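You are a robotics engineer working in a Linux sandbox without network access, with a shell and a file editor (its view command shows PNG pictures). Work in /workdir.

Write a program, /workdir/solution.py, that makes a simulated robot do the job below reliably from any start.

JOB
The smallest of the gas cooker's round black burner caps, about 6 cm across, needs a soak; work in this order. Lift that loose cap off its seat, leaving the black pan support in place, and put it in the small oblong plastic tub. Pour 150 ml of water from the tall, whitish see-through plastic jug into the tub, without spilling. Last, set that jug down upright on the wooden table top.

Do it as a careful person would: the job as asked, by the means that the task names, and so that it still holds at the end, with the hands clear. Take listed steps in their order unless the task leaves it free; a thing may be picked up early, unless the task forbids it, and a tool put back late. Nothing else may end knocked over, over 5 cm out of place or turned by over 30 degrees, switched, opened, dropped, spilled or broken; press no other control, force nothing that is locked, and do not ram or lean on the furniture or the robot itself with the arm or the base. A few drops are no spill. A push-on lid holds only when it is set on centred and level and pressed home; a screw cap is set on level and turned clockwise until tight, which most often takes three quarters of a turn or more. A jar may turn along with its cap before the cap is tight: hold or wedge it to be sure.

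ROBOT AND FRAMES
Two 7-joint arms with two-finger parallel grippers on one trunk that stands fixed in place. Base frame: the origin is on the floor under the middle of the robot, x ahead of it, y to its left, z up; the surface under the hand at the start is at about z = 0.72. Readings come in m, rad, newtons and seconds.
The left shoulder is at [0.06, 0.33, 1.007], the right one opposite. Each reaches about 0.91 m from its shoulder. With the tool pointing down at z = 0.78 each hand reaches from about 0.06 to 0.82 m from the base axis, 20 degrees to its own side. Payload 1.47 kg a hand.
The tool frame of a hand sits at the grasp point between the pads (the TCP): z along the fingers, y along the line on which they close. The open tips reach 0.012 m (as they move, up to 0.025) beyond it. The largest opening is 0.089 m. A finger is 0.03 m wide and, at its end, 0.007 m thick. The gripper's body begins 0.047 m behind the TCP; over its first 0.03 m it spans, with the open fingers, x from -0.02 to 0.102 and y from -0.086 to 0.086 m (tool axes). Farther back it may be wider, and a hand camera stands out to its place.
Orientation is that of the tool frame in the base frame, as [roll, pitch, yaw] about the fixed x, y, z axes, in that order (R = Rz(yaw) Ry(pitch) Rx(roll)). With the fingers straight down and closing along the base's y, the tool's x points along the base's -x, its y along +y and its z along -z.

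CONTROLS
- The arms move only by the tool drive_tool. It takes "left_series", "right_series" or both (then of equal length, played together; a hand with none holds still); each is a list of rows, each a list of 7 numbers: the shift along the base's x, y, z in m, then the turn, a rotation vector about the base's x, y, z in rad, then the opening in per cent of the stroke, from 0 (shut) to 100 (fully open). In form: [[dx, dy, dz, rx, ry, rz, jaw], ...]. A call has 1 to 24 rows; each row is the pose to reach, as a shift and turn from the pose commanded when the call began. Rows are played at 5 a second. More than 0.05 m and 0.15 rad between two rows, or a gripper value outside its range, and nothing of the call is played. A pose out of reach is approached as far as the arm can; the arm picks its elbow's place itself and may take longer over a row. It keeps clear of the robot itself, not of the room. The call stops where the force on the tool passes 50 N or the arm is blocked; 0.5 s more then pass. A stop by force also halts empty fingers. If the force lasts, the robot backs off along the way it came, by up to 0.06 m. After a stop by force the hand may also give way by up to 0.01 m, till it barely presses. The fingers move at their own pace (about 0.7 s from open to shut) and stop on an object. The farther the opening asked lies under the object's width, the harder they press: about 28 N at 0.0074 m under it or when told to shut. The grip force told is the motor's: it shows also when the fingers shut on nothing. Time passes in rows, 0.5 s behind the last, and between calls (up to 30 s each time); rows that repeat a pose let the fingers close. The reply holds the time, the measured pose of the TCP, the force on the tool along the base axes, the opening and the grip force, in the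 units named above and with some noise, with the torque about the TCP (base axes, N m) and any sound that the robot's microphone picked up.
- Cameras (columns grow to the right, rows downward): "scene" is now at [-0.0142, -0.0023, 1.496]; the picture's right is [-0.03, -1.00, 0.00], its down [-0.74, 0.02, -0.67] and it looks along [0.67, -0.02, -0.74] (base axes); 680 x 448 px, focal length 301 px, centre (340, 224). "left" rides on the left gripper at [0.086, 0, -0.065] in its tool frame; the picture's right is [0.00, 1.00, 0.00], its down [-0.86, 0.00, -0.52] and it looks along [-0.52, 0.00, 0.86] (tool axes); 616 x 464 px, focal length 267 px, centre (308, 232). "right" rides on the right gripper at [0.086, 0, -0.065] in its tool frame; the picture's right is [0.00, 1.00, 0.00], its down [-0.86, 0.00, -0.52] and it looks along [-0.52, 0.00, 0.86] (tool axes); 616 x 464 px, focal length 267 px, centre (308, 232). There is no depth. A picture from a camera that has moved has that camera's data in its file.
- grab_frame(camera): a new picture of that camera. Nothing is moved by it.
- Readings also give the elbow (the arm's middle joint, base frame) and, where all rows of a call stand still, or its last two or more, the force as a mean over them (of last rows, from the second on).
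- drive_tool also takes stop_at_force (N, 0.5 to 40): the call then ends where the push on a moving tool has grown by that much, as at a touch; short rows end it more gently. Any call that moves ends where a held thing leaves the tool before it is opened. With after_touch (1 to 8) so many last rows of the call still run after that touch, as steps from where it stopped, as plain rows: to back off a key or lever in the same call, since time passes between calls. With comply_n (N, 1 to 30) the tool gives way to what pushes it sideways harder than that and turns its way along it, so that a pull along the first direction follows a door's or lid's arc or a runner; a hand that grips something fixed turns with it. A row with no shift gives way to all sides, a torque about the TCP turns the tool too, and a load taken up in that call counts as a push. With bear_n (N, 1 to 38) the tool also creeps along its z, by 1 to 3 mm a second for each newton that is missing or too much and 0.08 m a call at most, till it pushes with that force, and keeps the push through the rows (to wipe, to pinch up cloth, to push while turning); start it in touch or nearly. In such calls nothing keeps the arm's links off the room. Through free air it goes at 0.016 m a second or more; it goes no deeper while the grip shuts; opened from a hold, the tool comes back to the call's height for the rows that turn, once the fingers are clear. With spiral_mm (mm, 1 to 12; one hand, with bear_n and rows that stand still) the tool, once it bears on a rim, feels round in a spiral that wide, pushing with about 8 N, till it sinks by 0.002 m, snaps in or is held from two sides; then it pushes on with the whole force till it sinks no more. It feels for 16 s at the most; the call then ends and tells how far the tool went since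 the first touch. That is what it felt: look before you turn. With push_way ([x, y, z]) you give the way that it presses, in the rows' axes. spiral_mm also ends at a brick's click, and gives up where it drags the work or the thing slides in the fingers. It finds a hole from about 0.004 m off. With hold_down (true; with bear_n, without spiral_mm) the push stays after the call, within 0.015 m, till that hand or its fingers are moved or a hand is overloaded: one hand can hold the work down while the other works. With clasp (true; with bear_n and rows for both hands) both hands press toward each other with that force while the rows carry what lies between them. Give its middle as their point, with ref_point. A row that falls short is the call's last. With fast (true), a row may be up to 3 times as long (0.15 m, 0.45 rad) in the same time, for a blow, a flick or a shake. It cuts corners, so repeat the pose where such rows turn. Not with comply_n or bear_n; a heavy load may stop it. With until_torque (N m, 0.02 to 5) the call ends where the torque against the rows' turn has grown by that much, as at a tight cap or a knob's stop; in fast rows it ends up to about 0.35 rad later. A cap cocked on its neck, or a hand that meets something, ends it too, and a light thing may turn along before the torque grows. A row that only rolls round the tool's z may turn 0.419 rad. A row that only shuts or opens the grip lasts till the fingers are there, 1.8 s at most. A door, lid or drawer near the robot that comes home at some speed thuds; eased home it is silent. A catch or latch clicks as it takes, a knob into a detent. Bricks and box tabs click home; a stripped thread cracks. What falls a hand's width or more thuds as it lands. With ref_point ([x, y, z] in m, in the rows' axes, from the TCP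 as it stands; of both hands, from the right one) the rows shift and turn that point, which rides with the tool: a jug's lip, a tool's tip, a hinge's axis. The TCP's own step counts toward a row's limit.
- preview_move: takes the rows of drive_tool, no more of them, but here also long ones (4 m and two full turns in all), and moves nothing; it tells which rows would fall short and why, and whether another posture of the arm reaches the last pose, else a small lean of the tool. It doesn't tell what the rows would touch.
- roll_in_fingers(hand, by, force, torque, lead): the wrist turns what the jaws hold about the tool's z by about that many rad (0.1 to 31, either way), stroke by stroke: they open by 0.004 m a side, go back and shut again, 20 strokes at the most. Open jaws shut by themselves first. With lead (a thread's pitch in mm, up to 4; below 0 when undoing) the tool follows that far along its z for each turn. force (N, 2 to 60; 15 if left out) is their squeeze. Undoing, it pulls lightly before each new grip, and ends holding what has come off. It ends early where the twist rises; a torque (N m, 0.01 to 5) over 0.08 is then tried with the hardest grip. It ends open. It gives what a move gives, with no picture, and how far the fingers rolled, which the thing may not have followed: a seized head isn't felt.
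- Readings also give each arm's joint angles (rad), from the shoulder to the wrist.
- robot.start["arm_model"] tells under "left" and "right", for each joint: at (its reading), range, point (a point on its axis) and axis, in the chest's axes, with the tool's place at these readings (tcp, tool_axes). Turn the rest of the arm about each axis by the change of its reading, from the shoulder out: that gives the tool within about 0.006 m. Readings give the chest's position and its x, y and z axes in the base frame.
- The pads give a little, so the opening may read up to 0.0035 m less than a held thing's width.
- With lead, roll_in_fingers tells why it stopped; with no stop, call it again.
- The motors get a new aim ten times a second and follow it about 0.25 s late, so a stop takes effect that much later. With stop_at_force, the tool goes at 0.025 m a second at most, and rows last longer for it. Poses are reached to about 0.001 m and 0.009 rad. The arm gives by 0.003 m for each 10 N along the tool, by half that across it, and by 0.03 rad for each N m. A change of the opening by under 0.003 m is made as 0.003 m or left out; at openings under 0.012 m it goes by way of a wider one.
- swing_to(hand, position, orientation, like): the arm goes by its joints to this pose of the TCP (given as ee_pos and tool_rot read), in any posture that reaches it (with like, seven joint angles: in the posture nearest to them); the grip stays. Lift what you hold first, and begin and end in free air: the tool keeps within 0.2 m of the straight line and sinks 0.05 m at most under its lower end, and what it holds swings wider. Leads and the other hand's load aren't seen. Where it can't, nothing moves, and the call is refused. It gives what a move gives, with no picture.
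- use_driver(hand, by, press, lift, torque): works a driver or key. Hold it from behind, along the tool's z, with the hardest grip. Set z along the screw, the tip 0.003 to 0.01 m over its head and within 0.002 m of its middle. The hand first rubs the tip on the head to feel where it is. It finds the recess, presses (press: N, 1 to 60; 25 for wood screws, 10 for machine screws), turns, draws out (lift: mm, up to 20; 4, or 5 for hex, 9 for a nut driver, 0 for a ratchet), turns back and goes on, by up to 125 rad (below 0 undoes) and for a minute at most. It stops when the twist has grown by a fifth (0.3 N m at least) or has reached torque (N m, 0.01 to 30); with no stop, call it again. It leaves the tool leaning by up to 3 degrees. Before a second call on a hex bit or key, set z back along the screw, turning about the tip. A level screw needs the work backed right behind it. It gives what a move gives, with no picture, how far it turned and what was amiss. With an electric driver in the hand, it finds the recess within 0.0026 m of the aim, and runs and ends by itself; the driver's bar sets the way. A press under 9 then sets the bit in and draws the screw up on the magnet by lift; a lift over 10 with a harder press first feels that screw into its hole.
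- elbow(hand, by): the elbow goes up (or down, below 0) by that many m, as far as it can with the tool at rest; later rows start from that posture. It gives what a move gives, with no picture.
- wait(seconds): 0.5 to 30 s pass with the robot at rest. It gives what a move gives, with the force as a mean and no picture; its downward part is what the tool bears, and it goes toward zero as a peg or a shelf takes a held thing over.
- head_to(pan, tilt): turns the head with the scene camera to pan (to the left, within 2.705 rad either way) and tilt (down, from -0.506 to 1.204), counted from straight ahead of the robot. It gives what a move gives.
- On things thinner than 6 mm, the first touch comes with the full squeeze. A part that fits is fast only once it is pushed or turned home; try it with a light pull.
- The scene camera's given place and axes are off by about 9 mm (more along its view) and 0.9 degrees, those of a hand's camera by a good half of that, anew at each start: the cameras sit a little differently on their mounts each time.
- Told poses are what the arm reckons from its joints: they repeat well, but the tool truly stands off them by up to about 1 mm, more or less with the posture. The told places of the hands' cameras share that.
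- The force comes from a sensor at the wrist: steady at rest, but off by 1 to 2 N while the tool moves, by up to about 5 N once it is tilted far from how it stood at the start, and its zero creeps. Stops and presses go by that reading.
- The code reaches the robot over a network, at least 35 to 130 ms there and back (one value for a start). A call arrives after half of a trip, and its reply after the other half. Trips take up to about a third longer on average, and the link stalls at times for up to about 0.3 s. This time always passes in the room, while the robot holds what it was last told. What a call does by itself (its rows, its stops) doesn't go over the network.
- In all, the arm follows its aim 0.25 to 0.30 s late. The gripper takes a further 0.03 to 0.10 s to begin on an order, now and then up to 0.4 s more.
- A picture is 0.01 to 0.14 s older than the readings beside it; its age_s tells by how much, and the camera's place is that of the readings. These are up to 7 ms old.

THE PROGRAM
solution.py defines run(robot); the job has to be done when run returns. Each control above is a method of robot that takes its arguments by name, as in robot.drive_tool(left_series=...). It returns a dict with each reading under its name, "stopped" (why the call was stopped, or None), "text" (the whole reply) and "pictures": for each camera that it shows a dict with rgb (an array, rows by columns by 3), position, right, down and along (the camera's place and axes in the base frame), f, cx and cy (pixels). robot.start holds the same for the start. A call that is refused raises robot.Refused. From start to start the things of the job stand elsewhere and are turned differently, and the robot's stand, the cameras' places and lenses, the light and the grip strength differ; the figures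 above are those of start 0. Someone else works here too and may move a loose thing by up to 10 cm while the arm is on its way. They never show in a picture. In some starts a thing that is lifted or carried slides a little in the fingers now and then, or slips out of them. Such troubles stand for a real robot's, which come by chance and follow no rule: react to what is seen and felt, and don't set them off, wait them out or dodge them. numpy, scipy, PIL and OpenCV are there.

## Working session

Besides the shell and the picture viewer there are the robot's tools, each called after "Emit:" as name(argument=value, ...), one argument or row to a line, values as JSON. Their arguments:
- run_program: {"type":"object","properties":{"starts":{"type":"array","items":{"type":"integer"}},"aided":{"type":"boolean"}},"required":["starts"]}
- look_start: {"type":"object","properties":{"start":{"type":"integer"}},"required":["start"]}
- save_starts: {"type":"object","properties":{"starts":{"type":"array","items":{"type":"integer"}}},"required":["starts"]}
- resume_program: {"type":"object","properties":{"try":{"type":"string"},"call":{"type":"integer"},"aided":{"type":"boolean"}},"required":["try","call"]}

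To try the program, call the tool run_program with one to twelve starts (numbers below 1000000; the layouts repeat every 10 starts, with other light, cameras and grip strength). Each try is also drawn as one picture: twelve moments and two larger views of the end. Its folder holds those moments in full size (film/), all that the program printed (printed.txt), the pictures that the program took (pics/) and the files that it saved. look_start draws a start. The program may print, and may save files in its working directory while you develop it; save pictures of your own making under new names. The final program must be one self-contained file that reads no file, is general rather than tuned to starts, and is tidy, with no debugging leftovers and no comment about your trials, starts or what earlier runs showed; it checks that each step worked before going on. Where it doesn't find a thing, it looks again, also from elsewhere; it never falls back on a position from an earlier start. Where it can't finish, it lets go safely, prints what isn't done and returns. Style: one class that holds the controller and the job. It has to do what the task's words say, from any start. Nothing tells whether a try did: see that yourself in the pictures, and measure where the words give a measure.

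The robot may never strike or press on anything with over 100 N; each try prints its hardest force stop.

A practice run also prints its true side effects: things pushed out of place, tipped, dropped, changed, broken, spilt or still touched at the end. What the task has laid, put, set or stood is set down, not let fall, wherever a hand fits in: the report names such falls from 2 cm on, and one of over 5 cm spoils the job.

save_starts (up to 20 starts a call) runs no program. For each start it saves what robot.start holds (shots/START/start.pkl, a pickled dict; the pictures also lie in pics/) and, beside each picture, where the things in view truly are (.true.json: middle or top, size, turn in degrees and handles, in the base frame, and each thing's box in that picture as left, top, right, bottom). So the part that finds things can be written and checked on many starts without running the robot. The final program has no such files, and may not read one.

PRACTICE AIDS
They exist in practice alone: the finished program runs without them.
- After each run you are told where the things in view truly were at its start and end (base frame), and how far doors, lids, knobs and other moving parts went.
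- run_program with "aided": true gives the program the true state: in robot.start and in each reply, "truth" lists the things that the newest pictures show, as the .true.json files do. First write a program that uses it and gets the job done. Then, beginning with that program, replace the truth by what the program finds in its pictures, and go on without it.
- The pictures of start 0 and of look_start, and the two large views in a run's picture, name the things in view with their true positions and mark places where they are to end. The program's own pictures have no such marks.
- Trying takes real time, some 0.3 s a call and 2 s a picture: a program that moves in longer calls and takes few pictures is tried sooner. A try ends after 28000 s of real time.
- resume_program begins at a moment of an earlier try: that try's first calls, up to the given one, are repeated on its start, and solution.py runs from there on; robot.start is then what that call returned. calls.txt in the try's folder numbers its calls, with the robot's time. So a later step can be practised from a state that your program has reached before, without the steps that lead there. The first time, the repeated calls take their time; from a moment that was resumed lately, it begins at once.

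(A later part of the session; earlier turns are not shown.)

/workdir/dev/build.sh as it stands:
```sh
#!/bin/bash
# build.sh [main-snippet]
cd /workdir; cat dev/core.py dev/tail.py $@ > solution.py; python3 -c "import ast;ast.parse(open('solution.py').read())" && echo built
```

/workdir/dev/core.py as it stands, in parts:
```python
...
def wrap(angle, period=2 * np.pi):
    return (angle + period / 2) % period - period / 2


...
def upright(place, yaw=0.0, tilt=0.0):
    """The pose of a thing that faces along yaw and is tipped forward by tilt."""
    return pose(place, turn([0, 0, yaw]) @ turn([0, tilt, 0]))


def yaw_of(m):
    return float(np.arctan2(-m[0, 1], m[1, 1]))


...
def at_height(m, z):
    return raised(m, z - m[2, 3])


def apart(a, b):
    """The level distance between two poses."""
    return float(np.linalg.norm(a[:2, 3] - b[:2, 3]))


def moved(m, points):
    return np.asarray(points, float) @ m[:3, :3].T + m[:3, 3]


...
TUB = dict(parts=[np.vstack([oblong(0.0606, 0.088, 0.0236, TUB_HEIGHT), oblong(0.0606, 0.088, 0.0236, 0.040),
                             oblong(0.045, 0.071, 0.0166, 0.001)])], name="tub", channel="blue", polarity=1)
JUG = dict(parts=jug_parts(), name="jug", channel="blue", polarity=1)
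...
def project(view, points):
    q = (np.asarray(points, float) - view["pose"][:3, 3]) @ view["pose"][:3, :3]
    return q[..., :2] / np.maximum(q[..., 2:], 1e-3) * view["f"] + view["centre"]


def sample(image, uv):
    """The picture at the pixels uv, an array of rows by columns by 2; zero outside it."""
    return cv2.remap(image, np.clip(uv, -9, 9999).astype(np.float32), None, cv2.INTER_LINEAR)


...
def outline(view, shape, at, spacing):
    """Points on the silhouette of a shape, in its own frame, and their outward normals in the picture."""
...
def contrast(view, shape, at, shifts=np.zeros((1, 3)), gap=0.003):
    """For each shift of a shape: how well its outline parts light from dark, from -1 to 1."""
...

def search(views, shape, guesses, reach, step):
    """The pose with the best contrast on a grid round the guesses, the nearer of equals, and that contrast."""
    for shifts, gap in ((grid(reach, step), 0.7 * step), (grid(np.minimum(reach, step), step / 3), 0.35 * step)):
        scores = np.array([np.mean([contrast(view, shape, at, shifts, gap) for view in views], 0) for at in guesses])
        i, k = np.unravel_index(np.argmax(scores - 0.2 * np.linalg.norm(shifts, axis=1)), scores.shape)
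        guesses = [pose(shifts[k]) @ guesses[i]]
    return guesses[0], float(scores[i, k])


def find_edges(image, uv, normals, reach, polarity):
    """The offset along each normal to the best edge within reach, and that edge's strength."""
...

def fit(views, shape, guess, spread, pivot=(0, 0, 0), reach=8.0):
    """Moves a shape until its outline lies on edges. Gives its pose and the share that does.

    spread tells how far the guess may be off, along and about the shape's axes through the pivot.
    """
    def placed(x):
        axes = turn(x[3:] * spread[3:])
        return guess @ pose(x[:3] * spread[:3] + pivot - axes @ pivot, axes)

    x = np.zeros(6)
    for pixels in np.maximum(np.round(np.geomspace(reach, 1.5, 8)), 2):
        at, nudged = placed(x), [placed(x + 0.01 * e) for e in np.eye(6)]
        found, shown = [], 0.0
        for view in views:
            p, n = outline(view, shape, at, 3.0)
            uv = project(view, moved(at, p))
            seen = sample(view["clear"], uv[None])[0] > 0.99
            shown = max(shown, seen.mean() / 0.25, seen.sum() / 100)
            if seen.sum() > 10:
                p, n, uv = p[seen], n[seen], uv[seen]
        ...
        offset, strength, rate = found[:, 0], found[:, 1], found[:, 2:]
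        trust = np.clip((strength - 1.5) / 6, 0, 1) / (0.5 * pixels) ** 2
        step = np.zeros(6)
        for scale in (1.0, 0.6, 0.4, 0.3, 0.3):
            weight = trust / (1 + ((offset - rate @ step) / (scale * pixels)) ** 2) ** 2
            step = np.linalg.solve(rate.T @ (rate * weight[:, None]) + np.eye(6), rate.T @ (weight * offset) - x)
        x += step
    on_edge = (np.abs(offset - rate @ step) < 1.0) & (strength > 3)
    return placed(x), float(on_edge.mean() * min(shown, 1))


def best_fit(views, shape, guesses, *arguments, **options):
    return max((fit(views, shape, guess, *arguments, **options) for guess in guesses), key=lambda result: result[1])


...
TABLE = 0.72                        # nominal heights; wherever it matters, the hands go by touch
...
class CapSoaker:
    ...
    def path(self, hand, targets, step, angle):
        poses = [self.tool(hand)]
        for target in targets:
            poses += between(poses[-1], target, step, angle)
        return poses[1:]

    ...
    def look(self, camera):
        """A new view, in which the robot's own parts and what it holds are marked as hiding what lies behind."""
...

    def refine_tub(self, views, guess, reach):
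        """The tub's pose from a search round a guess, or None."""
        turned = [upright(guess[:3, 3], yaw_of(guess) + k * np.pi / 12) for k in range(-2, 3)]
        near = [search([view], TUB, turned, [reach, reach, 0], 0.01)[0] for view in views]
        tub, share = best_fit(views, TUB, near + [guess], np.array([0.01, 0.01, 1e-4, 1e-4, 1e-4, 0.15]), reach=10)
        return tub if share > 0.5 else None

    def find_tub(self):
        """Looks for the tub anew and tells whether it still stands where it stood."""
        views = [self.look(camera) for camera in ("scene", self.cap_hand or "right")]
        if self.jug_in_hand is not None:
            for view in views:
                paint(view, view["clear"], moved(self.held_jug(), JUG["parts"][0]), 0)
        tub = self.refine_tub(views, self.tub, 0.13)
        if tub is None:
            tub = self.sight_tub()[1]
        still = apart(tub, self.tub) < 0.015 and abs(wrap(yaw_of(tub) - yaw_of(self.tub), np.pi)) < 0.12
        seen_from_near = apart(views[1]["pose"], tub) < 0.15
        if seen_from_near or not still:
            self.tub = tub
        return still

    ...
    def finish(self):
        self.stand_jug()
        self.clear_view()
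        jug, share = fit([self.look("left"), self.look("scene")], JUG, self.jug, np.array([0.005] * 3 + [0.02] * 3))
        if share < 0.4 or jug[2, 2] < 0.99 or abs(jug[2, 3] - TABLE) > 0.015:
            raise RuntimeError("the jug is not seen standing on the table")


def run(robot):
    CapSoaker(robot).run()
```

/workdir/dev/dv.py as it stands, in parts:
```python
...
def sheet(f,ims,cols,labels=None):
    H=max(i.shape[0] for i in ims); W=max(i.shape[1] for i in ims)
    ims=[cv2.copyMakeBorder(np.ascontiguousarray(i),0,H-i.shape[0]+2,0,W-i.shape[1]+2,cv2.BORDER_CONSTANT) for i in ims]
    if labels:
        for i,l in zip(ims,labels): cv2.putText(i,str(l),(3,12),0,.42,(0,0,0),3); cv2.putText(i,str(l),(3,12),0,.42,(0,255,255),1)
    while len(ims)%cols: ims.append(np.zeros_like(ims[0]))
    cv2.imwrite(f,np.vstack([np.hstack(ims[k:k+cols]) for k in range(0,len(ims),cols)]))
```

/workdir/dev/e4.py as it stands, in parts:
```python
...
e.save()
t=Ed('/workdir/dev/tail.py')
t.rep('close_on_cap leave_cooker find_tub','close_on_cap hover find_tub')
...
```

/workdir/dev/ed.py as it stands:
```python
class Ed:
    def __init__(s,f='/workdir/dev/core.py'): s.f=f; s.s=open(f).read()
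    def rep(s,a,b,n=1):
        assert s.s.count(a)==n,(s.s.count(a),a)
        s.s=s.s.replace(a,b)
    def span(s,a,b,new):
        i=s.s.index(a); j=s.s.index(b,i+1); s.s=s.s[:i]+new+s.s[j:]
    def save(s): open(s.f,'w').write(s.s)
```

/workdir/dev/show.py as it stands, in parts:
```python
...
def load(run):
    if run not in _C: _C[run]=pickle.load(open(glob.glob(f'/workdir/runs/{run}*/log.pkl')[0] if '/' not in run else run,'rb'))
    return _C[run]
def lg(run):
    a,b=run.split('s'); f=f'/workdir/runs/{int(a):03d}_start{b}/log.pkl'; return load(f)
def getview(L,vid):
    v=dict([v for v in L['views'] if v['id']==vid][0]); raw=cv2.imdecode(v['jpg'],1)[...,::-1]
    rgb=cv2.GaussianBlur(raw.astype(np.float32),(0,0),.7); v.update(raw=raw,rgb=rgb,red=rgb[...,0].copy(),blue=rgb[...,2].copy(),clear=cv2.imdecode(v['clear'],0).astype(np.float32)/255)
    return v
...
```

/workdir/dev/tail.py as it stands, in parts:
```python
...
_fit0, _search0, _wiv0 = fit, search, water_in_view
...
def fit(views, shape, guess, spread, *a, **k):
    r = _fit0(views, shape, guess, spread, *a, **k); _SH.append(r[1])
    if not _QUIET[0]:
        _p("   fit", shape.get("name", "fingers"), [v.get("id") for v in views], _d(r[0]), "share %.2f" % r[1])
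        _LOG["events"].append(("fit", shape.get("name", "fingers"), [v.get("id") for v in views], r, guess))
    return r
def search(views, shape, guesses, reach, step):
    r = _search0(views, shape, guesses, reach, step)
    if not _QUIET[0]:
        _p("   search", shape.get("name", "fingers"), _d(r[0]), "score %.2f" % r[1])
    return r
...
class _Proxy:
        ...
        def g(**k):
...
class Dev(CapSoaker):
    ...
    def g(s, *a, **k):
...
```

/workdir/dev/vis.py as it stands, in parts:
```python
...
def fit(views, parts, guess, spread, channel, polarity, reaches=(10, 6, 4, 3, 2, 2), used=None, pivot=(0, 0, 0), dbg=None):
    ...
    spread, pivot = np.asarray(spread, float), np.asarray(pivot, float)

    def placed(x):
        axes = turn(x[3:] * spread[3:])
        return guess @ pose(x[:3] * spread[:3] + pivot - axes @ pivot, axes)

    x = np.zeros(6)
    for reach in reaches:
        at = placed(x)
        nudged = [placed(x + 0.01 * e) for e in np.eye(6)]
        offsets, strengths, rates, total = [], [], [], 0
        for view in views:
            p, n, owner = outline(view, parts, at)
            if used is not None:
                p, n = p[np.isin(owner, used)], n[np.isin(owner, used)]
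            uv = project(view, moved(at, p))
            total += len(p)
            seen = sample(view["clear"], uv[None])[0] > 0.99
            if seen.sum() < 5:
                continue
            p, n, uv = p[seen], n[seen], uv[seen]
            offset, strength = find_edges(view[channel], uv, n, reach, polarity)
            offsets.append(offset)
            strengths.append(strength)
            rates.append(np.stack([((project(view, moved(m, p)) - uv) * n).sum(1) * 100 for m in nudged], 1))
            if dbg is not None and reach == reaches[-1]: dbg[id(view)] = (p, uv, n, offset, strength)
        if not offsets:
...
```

View /workdir/dev/m.png

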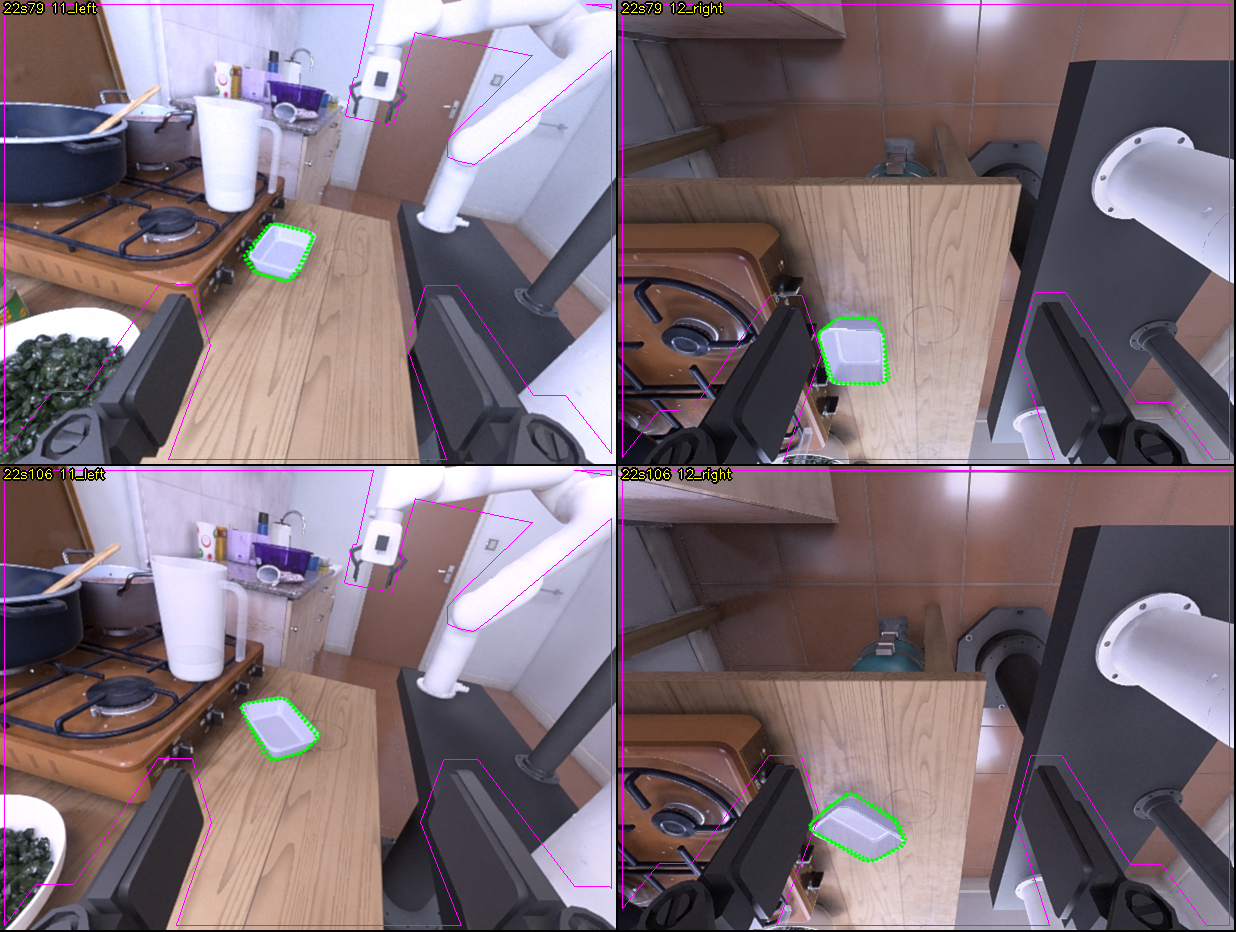

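```bash
cd /workdir; cat > dev/t_tub_data.py <<'E'
import sys; sys.path.insert(0,'/workdir/dev')
from show import *
import glob
out=[]
for f in sorted(sum([glob.glob(f'/workdir/runs/{r}_*/log.pkl') for r in ('013','016','017','019','020','021','022')],[])):
    L=pickle.load(open(f,'rb')); last={}
    for e in L['events']:
        if e[0]=='fit' and e[1]=='tub' and len(e[2])==2: last[tuple(e[2])]=e
    n=0
    for ids,e in last.items():
        vs=[[v for v in L['views'] if v['id']==i][0] for i in ids]
        t=vs[1]['truth'].get('clear plastic tub')
        if t is None or 'clear' not in vs[0]: continue
        kind='survey' if vs[0]['camera']=='left' else ('jug' if vs[0]['jug_in_hand'] is not None else 'free')
        if kind=='survey':
            n+=1
            if n>1: continue
        out.append((f[14:-8],kind,[{k:v[k] for k in ('id','camera','pose','f','centre','jpg','clear')} for v in vs],e[4],t))
pickle.dump(out,open('/tmp/tubs.pkl','wb')); print(len(out))
E
python3 dev/t_tub_data.py; ls -la /tmp/tubs.pkl; df -h /tmp | tail -1
cat > dev/t_tub.py <<'E'
import sys; sys.path.insert(0,'/workdir/dev')
from show import *
D=pickle.load(open('/tmp/tubs.pkl','rb'))[int(sys.argv[1])::2]
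R=[]
for run,kind,vs,guess,t in D:
    views=[getview(dict(views=vs),v['id']) for v in vs]; guess=at_height(guess,TABLE); reach=.09 if kind=='survey' else .13
    turned=[upright(guess[:3,3],yaw_of(guess)+k*np.pi/12) for k in range(-2,3)]
    near=[search([v],TUB,turned,[reach,reach,0],.01)[0] for v in views]
    r=dict(run=run,kind=kind,ids=[v['id'] for v in vs],t=t,guess=guess,eyes=[v['pose'][:3,3] for v in views])
    r['joint']=best_fit(views,TUB,near+[guess],np.array([.01,.01,1e-4,1e-4,1e-4,.15]),reach=10)
    for name,sp in (('pin',[.01,.01,1e-4,1e-4,1e-4,.15]),('loose',[.01,.01,.005,.01,.01,.15])):
        r[name]=[]
        for v,m in zip(views,near):
            tub,share=best_fit([v],TUB,[m,guess],np.array(sp),reach=10)
            p,n=outline(v,TUB,tub,3.); seen=sample(v['clear'],project(v,moved(tub,p))[None])[0]>.99
            r[name].append((tub,share,contrast(v,TUB,tub)[0],seen.mean()))
    R.append(r)
pickle.dump(R,open(f'/tmp/tubr{sys.argv[1]}.pkl','wb'))
E
time (python3 dev/t_tub.py 0 & python3 dev/t_tub.py 1; wait)
```

```text
466
-rw-r--r-- 1 agent agent 415882479 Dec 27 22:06 /tmp/tubs.pkl
/dev/vda        252G  7.3G   74G   9% /
real	0m28.197s
user	0m54.859s
sys	0m0.746s
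```

```bash
cd /workdir; cat > dev/t_tubp.py <<'E'
import sys; sys.path.insert(0,'/workdir/dev')
from show import *
R=pickle.load(open('/tmp/tubr0.pkl','rb'))+pickle.load(open('/tmp/tubr1.pkl','rb'))
def err(m,t): return 1e3*np.linalg.norm(m[:2,3]-t['centre'][:2]), abs(np.degrees(wrap(yaw_of(m)-np.radians(t['yaw']),np.pi)))
for kind in ('survey','free','jug'):
    Q=[r for r in R if r['kind']==kind]; print(kind,len(Q))
    E=np.array([(*err(r['joint'][0],r['t']),r['joint'][1]) for r in Q]); print('  joint share',np.percentile(E[:,2],[0,2,10,50]).round(2),'none',(E[:,2]<=.5).sum(),'err',np.percentile(E[E[:,2]>.5,0],[50,95,100]).round(1))
    for name in ('pin','loose'):
        for k in (0,1):
            E=np.array([(*err(r[name][k][0],r['t']),*r[name][k][1:]) for r in Q]); g=(E[:,0]<15)&(E[:,1]<8)
            print('  ',name,k,'good',g.sum(),'share',np.percentile(E[g,2],[0,2,10,50]).round(2),'con',np.percentile(E[g,3],[0,2,10,50]).round(2),'err',np.percentile(E[g,0],[50,95]).round(1))
            if name=='pin' and (~g).any(): print('      bad: (err share con seen)',[(int(e[0]),*e[2:].round(2).tolist()) for e in E[~g] if e[2]>.45][:30])
E
python3 dev/t_tubp.py
```

```text
survey 55
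  joint share [0.41 0.46 0.56 0.8 ] none 2 err [ 3.6  8.6 11.1]
   pin 0 good 55 share [0.75 0.77 0.94 1.  ] con [0.31 0.32 0.63 1.  ] err [ 4.2 11.2]
   pin 1 good 55 share [0.6  0.67 0.74 0.92] con [0.15 0.46 0.56 0.88] err [ 5.2 11.9]
   loose 0 good 55 share [0.98 0.98 1.   1.  ] con [0.31 0.32 0.62 1.  ] err [3.3 5.9]
   loose 1 good 55 share [0.65 0.69 0.79 0.93] con [0.15 0.46 0.56 0.89] err [5.1 9.3]
free 155
  joint share [0.39 0.46 0.61 0.91] none 7 err [ 3.8 10.5 13.6]
   pin 0 good 155 share [0.65 0.92 0.95 1.  ] con [0.59 0.6  0.7  1.  ] err [3.9 8.7]
   pin 1 good 155 share [0.5  0.62 0.68 0.9 ] con [0.14 0.18 0.59 0.83] err [ 5.3 12.3]
   loose 0 good 155 share [0.65 0.92 0.96 1.  ] con [0.59 0.6  0.7  1.  ] err [4.  8.5]
   loose 1 good 155 share [0.56 0.67 0.83 0.93] con [0.14 0.18 0.62 0.84] err [4.  8.7]
jug 256
  joint share [0.28 0.41 0.62 0.91] none 14 err [ 3.5 10.3 12.9]
   pin 0 good 249 share [0.55 0.77 0.96 1.  ] con [0.31 0.47 0.56 0.98] err [3.6 9.1]
      bad: (err share con seen) [(124, 0.85, 0.21, 0.38), (120, 0.85, 0.24, 0.41)]
   pin 1 good 251 share [0.56 0.62 0.73 0.91] con [0.09 0.17 0.55 0.84] err [ 3.8 10.9]
      bad: (err share con seen) [(166, 0.52, 0.11, 0.35)]
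   loose 0 good 249 share [0.57 0.79 0.96 1.  ] con [0.31 0.47 0.56 0.98] err [3.8 8.9]
   loose 1 good 251 share [0.56 0.69 0.8  0.92] con [0.08 0.17 0.55 0.84] err [3.7 7.9]
```

```bash
cd /workdir; cat >> dev/t_tubp.py <<'E'
print()
for kind in ('survey','free','jug'):
    Q=[r for r in R if r['kind']==kind]; E=[]; none=0
    for r in Q:
        c=[(con,tub,np.linalg.norm(eye-tub[:3,3])**-2) for (tub,share,con,seen),eye in zip(r['loose'],r['eyes']) if share>.6 and con>.3]
        if not c: none+=1; print('   none',r['run'],r['ids'],[np.round(x[1:],2) for x in r['loose']]); continue
        best=max(c,key=lambda x:x[0])[1]; c=[x for x in c if apart(x[1],best)<.025]
        p=np.average([x[1][:3,3] for x in c],0,[x[2] for x in c]); m=upright(p,yaw_of(best))
        E.append((*err(m,r['t']),apart(m,r['guess'])*1e3,err(r['guess'],r['t'])[0]))
    E=np.array(E); print(kind,'none',none,'err',np.percentile(E[:,0],[50,95,100]).round(1),'yaw',np.percentile(E[:,1],[50,95,100]).round(1),'vs guess when still',np.percentile(E[E[:,3]<12,2],[50,95,100]).round(1))
E
python3 dev/t_tubp.py | sed -n '/^$/,$p'
```

```text
survey none 0 err [3.5 5.9 6.5] yaw [0.4 0.9 2.6] vs guess when still [ 7.6 13.1 14. ]
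free none 0 err [3.9 7.5 9.8] yaw [0.4 1.  1.7] vs guess when still [1.9 6.1 8.1]
   none 021_start67 ['161_scene', '162_right'] [array([0.28, 0.18, 1.  ]), array([0.24, 0.12, 1.  ])]
   none 021_start67 ['179_scene', '180_right'] [array([0.37, 0.17, 1.  ]), array([0.29, 0.14, 1.  ])]
   none 022_start72 ['141_scene', '142_right'] [array([0.58, 0.33, 0.5 ]), array([0.67, 0.08, 0.25])]
   none 016_start32 ['140_scene', '141_right'] [array([0.57, 0.34, 0.53]), array([0.62, 0.11, 0.24])]
   none 021_start67 ['170_scene', '171_right'] [array([0.38, 0.17, 1.  ]), array([0.31, 0.16, 1.  ])]
   none 021_start67 ['188_scene', '189_right'] [array([0.39, 0.19, 1.  ]), array([0.33, 0.15, 1.  ])]
jug none 6 err [3.7 7.2 9.9] yaw [0.3 1.  2. ] vs guess when still [ 3.1  7.  10.8]
```

```bash
cd /workdir; cp dev/core.py dev/core_v017.py; cat > /tmp/e.py <<'E'
import sys,re; sys.path.insert(0,'/workdir/dev')
from ed import Ed
e=Ed()
e.span('''    def refine_tub(''','''    def find_tub(''','''    def refine_tub(self, views, guess, reach):
        """The tub's pose round a guess, or None. Of the views that agree with the clearest, near ones count most."""
        turned = [upright(guess[:3, 3], yaw_of(guess) + k * np.pi / 12) for k in range(-2, 3)]
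        spread, found = np.array([0.01, 0.01, 0.005, 0.01, 0.01, 0.15]), []
        for view in views:
            near, _ = search(view, TUB, turned, [reach, reach, 0], 0.01)
            tub, share = best_fit(view, TUB, [near, guess], spread, reach=10)
            clarity, nearness = contrast(view, TUB, tub)[0], 1 / np.sum((tub - view["pose"])[:3, 3] ** 2)
            if share > 0.5 and (clarity > 0.3 or apart(tub, guess) < 0.015):
                found.append((clarity, nearness, at_height(tub, TABLE)))
        if not found:
            return None
        best = max(found, key=lambda result: result[0])[2]
        weights, places = zip(*((nearness, tub[:3, 3]) for _, nearness, tub in found if apart(tub, best) < 0.025))
        return upright(np.average(places, 0, weights), yaw_of(best))

''')
e.rep('''def search(views, shape,''','''def search(view, shape,''')
e.rep('''[np.mean([contrast(view, shape, at, shifts, gap) for view in views], 0) for at in guesses]''','''[contrast(view, shape, at, shifts, gap) for at in guesses]''')
e.rep('''def fit(views, shape,''','''def fit(view, shape,''')
e.span('''        at, nudged = placed(x)''','''        trust = ''','''        at = placed(x)
        p, n = outline(view, shape, at, 3.0)
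        uv = project(view, moved(at, p))
        seen = sample(view["clear"], uv[None])[0] > 0.99
        if seen.sum() <= 10:
            return guess, 0.0
        p, n, uv = p[seen], n[seen], uv[seen]
        nudged = [project(view, moved(placed(x + 0.01 * e), p)) for e in np.eye(6)]
        rate = ((nudged - uv) * n).sum(2).T * 100
        offset, strength = find_edges(view[shape["channel"]], uv, n, pixels, shape["polarity"])
''')
e.rep('''on_edge.mean() * min(shown, 1))''','''on_edge.mean() * min(max(seen.mean() / 0.25, seen.sum() / 100), 1))''')
e.rep('''def best_fit(views, shape, guesses, *arguments, **options):
    return max((fit(views,''','''def best_fit(view, shape, guesses, *arguments, **options):
    return max((fit(view,''')
e.span('''        jug, share = fit([self.look("left"), self.look("scene")]''','''

def run(robot)''','''        for camera in ("left", "scene"):
            jug, share = fit(self.look(camera), JUG, self.jug, np.array([0.005] * 3 + [0.02] * 3))
            if share > 0.5 and jug[2, 2] > 0.99 and abs(jug[2, 3] - TABLE) < 0.015:
                return
        raise RuntimeError("the jug is not seen standing on the table")
''')
e.s=re.sub(r'(search|fit)\(\[(view|scene)\],',r'\1(\2,',e.s)
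e.save()
t=Ed('/workdir/dev/tail.py')
t.s=t.s.replace('def fit(views,','def fit(view,').replace('_fit0(views,','_fit0(view,').replace('def search(views,','def search(view,').replace('_search0(views,','_search0(view,').replace('[v.get("id") for v in views]','[view.get("id")]')
t.save()
E
python3 /tmp/e.py; grep -n "views\|search(\[\|fit(\[" dev/core.py; sed -n '/^def fit/,/^def water_in/p' dev/core.py; rm /tmp/tubs.pkl; dev/build.sh
```

```text
615:    def refine_tub(self, views, guess, reach):
616:        """The tub's pose round a guess, or None. Of the views that agree with the clearest, near ones count most."""
619:        for view in views:
633:        views = [self.look(camera) for camera in ("scene", self.cap_hand or "right")]
635:            for view in views:
637:        tub = self.refine_tub(views, self.tub, 0.13)
641:        seen_from_near = apart(views[1]["pose"], tub) < 0.15
def fit(view, shape, guess, spread, pivot=(0, 0, 0), reach=8.0):
    """Moves a shape until its outline lies on edges. Gives its pose and the share that does.

    spread tells how far the guess may be off, along and about the shape's axes through the pivot.
    """
    def placed(x):
        axes = turn(x[3:] * spread[3:])
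        return guess @ pose(x[:3] * spread[:3] + pivot - axes @ pivot, axes)

    x = np.zeros(6)
    for pixels in np.maximum(np.round(np.geomspace(reach, 1.5, 8)), 2):
        at = placed(x)
        p, n = outline(view, shape, at, 3.0)
        uv = project(view, moved(at, p))
        seen = sample(view["clear"], uv[None])[0] > 0.99
        if seen.sum() <= 10:
            return guess, 0.0
        p, n, uv = p[seen], n[seen], uv[seen]
        nudged = [project(view, moved(placed(x + 0.01 * e), p)) for e in np.eye(6)]
        rate = ((nudged - uv) * n).sum(2).T * 100
        offset, strength = find_edges(view[shape["channel"]], uv, n, pixels, shape["polarity"])
        trust = np.clip((strength - 1.5) / 6, 0, 1) / (0.5 * pixels) ** 2
        step = np.zeros(6)
        for scale in (1.0, 0.6, 0.4, 0.3, 0.3):
            weight = trust / (1 + ((offset - rate @ step) / (scale * pixels)) ** 2) ** 2
            step = np.linalg.solve(rate.T @ (rate * weight[:, None]) + np.eye(6), rate.T @ (weight * offset) - x)
        x += step
    on_edge = (np.abs(offset - rate @ step) < 1.0) & (strength > 3)
    return placed(x), float(on_edge.mean() * min(max(seen.mean() / 0.25, seen.sum() / 100), 1))


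def best_fit(view, shape, guesses, *arguments, **options):
    return max((fit(view, shape, guess, *arguments, **options) for guess in guesses), key=lambda result: result[1])


def water_in_view(view, jug, least, most):
built
```

```bash
cd /workdir; cat dev/t_vol.py | head -40; for s in 74 73 78 106; do echo == $s; grep -E "WATER|< read_water|< dispense|> dispense" runs/022_start$s/dev.txt | cut -c1-170; done
```

```text
import re,glob,sys,numpy as np
D=[]
for f in sorted(sum([glob.glob(f'/workdir/runs/{r}_*/dev.txt') for r in sys.argv[1:]],[])):
    rows=[];seen=None;exp=None
    for l in open(f):
        m=re.search(r'WATER view \S+ seen (\S+)',l)
        if m: seen=m.group(1)!='None'
        m=re.search(r'< dispense +expected (\S+)',l)
        if m: exp=float(m.group(1))
        m=re.search(r'< read_water +volume (\S+) tare (\S+) poured (\S+) crest (\S+)',l)
        if m: rows.append((*map(float,m.groups()),seen,exp))
    if len(rows)>1:
        print(f[14:25],' | '.join('%.0f%s(e%s) t%.0f'%(r[0],'' if r[4] else '?','%.0f'%r[5] if r[5] else '',r[1]) for r in rows),'poured',rows[-1][2])
        if rows[0][4] and rows[1][4]: D.append((rows[0][0]-rows[1][0],rows[0][1]-rows[1][1]))
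D=np.array(D); print(len(D),'vision %.1f weight minus vision %.1f +- %.1f (sd %.1f)'%(D[:,0].mean(),D[:,1].mean(),D[:,1].std()/len(D)**.5,D[:,1].std()))
== 74
[ 104.2]    WATER view 79_left seen None window 291..471 free None
[ 104.2]    WATER view 79_left seen None window 291..471 free None
[ 104.2]    WATER view 79_left seen None window 291..471 free None
[ 104.2]    WATER view 79_left seen None window 291..471 free None
[ 104.2]    WATER view 79_left seen None window 291..471 free None
[ 104.2]    WATER view 79_left seen None window 291..471 free None
[ 104.2]    WATER view 79_left seen None window 291..471 free None
[ 104.2]    WATER view 79_left seen None window 291..471 free None
[ 104.2]    WATER view 79_left seen None window 291..471 free None
[ 104.2]    WATER view 79_left seen None window 291..471 free None
[ 104.2]    WATER view 79_left seen None window 291..471 free None
[ 104.2] < read_water  volume 380.6 tare 18.0 poured 0.0 crest 0.00
[ 104.2] > dispense call 90 130.0
[ 117.0] < dispense  expected 252.9
[ 121.7]    WATER view 99_left seen None window 169..349 free None
[ 121.7]    WATER view 99_left seen None window 169..349 free None
[ 121.7]    WATER view 99_left seen None window 169..349 free None
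[ 121.7]    WATER view 99_left seen None window 169..349 free None
[ 121.7]    WATER view 99_left seen None window 169..349 free None
[ 121.7]    WATER view 99_left seen None window 169..349 free None
[ 121.7]    WATER view 99_left seen None window 169..349 free None
[ 121.7]    WATER view 99_left seen None window 169..349 free None
[ 121.7]    WATER view 99_left seen None window 169..349 free None
[ 121.7]    WATER view 99_left seen None window 169..349 free None
[ 121.7]    WATER view 99_left seen None window 169..349 free None
[ 121.7] < read_water  volume 258.6 tare 23.7 poured 121.9 crest 0.00
[ 121.7] > dispense call 110 28.07803856415819
[ 130.4] < dispense  expected 232.7
[ 135.1]    WATER view 119_left seen None window 134..314 free None
[ 135.1]    WATER view 119_left seen None window 134..314 free None
[ 135.1]    WATER view 119_left seen None window 134..314 free None
[ 135.1]    WATER view 119_left seen None window 134..314 free None
[ 135.1]    WATER view 119_left seen None window 134..314 free None
[ 135.1]    WATER view 119_left seen None window 134..314 free None
[ 135.1]    WATER view 119_left seen None window 134..314 free None
[ 135.1]    WATER view 119_left seen None window 134..314 free None
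[ 135.1]    WATER view 119_left seen None window 134..314 free None
[ 135.1]    WATER view 119_left seen None window 134..314 free None
[ 135.1]    WATER view 119_left seen None window 134..314 free None
[ 135.1] < read_water  volume 224.3 tare 15.3 poured 156.3 crest 0.00
== 73
[ 155.0]    WATER view 120_left seen 333.58150841734914 window 263..443 free 333.58150841734914
[ 155.0] < read_water  volume 333.6 tare 194.5 poured 0.0 crest 0.00
[ 155.0] > dispense call 121 130.0
[ 168.3] < dispense  expected 202.3
[ 173.2]    WATER view 130_left seen 202.10086696521844 window 105..285 free 202.10086696521844
[ 173.2] < read_water  volume 202.1 tare 148.6 poured 131.5 crest -0.01
[ 173.2] > dispense call 131 18.519358547869302
[ 181.6] < dispense  expected 184.5
[ 186.2]    WATER view 140_left seen 184.53292005493324 window 97..277 free 184.53292005493324
[ 186.2] < read_water  volume 184.5 tare 165.1 poured 149.0 crest -0.01
== 78
[  98.9]    WATER view 76_left seen 394.43796890866435 window 302..482 free 394.43796890866435
[  98.9] < read_water  volume 394.4 tare 95.9 poured 0.0 crest 0.00
[  98.9] > dispense call 77 130.0
[ 109.9] < dispense  expected 266.2
[ 114.6]    WATER view 86_left seen 272.16117076820836 window 178..358 free 272.16117076820836
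[ 114.6] < read_water  volume 272.2 tare 105.0 poured 122.3 crest 0.20
[ 114.6] > dispense call 87 27.72320185954402
[ 124.1] < dispense  expected 245.4
[ 128.8]    WATER view 96_left seen 247.50407648011907 window 153..333 free 247.50407648011907
[ 128.8] < read_water  volume 247.5 tare 89.9 poured 146.9 crest 0.27
== 106
[ 153.1]    WATER view 163_left seen 313.02158431895197 window 224..404 free 313.02158431895197
[ 153.1] < read_water  volume 313.0 tare -178.5 poured 0.0 crest 0.00
[ 153.1] > dispense call 164 130.0
[ 163.5] < dispense  expected 185.3
[ 168.3]    WATER view 173_left seen 185.44869462890955 window 97..277 free 185.44869462890955
[ 168.3] < read_water  volume 185.4 tare -167.1 poured 127.6 crest 0.00
[ 168.3] > dispense call 174 22.427110309957584
[ 175.3] < dispense  expected 165.8
[ 180.2]    WATER view 183_left seen 166.35468666830803 window 75..255 free 166.35468666830803
[ 180.2] < read_water  volume 166.4 tare -175.5 poured 146.7 crest 0.03
```

```bash
cd /workdir; cat > /tmp/w.py <<'E'
import sys; sys.path.insert(0,'/workdir/dev')
from show import *
L=lg('22s74'); ims=[]
for a,b in ((79,90),(99,110)):
    vs=[getview(L,v['id']) for v in L['views'] if v['camera']=='left' and a<=int(v['id'].split('_')[0])<=b]
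    m=np.mean([v['raw'] for v in vs],0); g=m.min(2)
    print(len(vs),np.percentile(g[:300,50:300],[50,80,95]))
    ims.append(m[...,::-1].astype(np.uint8))
    d=g-cv2.GaussianBlur(g,(0,0),5); ims.append(cv2.cvtColor(np.clip(128+d*30,0,255).astype(np.uint8),cv2.COLOR_GRAY2BGR))
sheet('dev/m.png',ims,2,['mean','hp','mean','hp'])
E
python3 /tmp/w.py
```

```text
12 [209.25   253.75   254.5833]
12 [207.3333 253.0833 254.5   ]
```

View /workdir/dev/m.png

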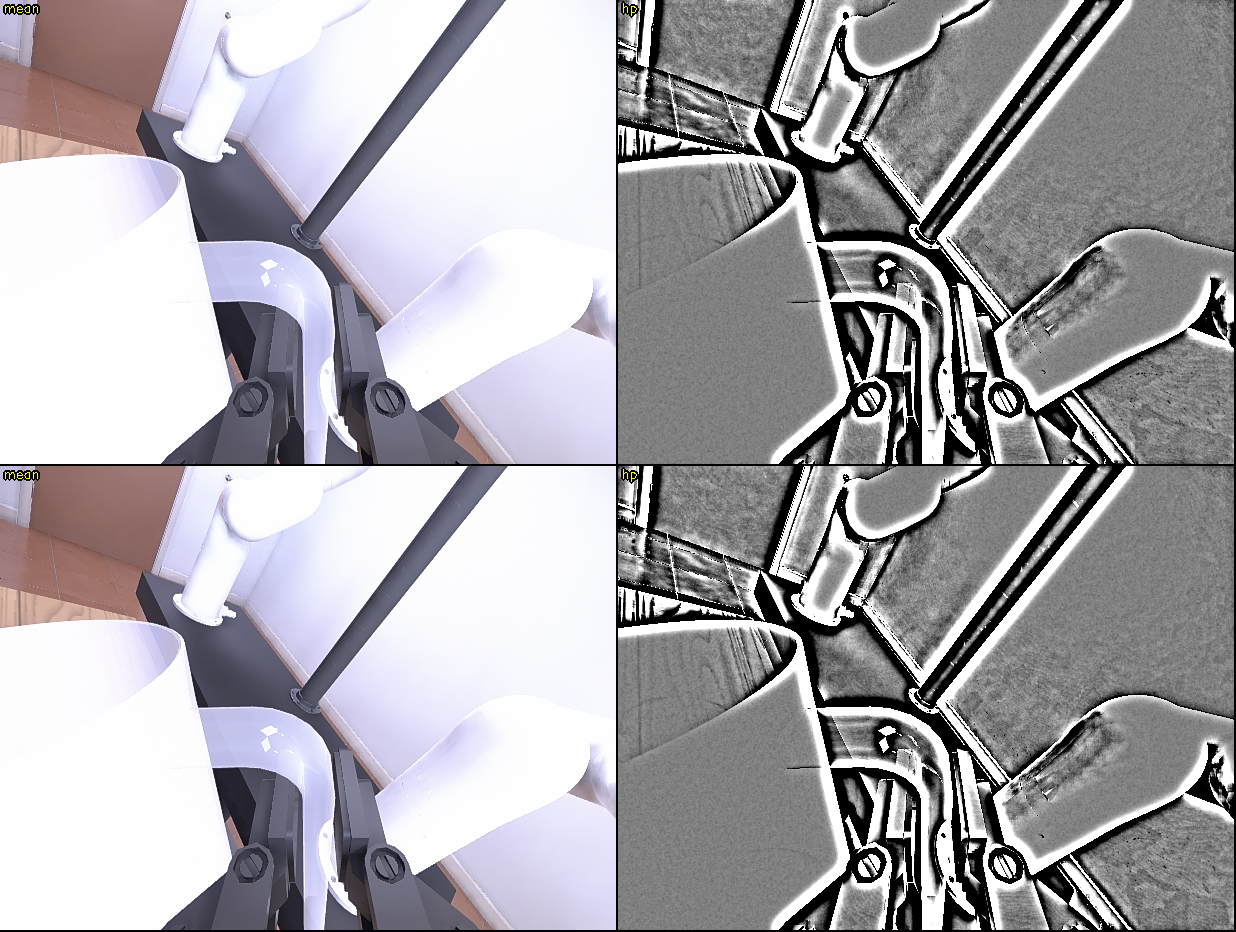

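```bash
cd /workdir; cat > /tmp/w.py <<'E'
import sys; sys.path.insert(0,'/workdir/dev')
from show import *
L=lg('22s74'); print([v['id'] for v in L['views'] if not 79<int(v['id'].split('_')[0])<91 and not 99<int(v['id'].split('_')[0])<131])
for n,name,k,r,t in L['calls']:
    if name=='wait': print(n,k,r['left_mean force'],r['left_torque'],[a for a in r if 'mean' in a])
print(r['text'])
E
python3 /tmp/w.py
```

```text
['0_left', '0_right', '5_left', '9_right', '10_scene', '11_left', '12_right', '14_scene', '15_scene', '16_scene', '17_right', '18_scene', '19_scene', '20_scene', '23_right', '25_right', '33_scene', '34_scene', '36_left', '38_left', '40_left', '47_left', '54_scene', '55_right', '66_scene', '67_right', '68_scene', '69_left', '70_scene', '71_right', '74_left', '75_scene', '76_right', '79_left', '92_left', '93_scene', '94_right', '99_left', '134_scene', '135_right', '136_left', '148_left', '149_scene']
42 {'seconds': 1.5} [0.04, -0.48, 0.91] [0.14, -0.03, 0.01] ['left_mean force', 'right_mean force']
46 {'seconds': 1.5} [-0.04, -0.47, -4.54] [0.22, 0.48, 0.02] ['left_mean force', 'right_mean force']
78 {'seconds': 1.5} [0.11, -0.25, -3.91] [0.34, -0.06, -0.02] ['left_mean force', 'right_mean force']
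96 {'seconds': 3.729532979933735} [0.08, -0.07, -2.9] [0.1, -0.31, 0.01] ['left_mean force', 'right_mean force']
98 {'seconds': 1.5} [0.21, -0.25, -2.77] [0.25, -0.04, -0.01] ['left_mean force', 'right_mean force']
116 {'seconds': 0.651459098628038} [0.22, -0.1, -2.51] [0.08, -0.27, 0.02] ['left_mean force', 'right_mean force']
118 {'seconds': 1.5} [0.39, 0.01, -2.35] [0.32, -0.09, 0.01] ['left_mean force', 'right_mean force']
138 {'seconds': 1.5} [0.24, -0.23, -2.51] [0.41, 0.19, -0.01] ['left_mean force', 'right_mean force']
139 {'seconds': 1.5} [0.24, -0.22, -2.51] [0.39, 0.2, -0.01] ['left_mean force', 'right_mean force']
142 {'seconds': 1.5} [0.2, -0.23, 1.44] [0.18, -0.11, 0.0] ['left_mean force', 'right_mean force']
143 {'seconds': 1.5} [0.19, -0.23, 1.45] [0.19, -0.11, 0.0] ['left_mean force', 'right_mean force']
taken
```

```bash
cd /workdir; cat > /tmp/w.py <<'E'
import sys; sys.path.insert(0,'/workdir/dev')
from show import *
L=lg('22s74'); ims=[];labs=[]
for i in ('38_left','47_left','69_left','74_left','92_left','136_left','76_right','94_right','93_scene'):
    v=getview(L,i); m=v['raw'].astype(np.float32)[:448,:616]; g=cv2.GaussianBlur(m.min(2),(0,0),1.)
    d=g-cv2.GaussianBlur(g,(0,0),4); hp=np.clip(128+d*25,0,255)
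    im=np.where((g>170)[...,None],hp[...,None]*np.array([1,1,1.])*np.where(g>252.5,.5,1)[...,None],m[...,::-1]).astype(np.uint8)
    ims.append(im); labs.append(i)
sheet('dev/m.png',ims,3,labs)
E
python3 /tmp/w.py
```

```text
(no output)
```

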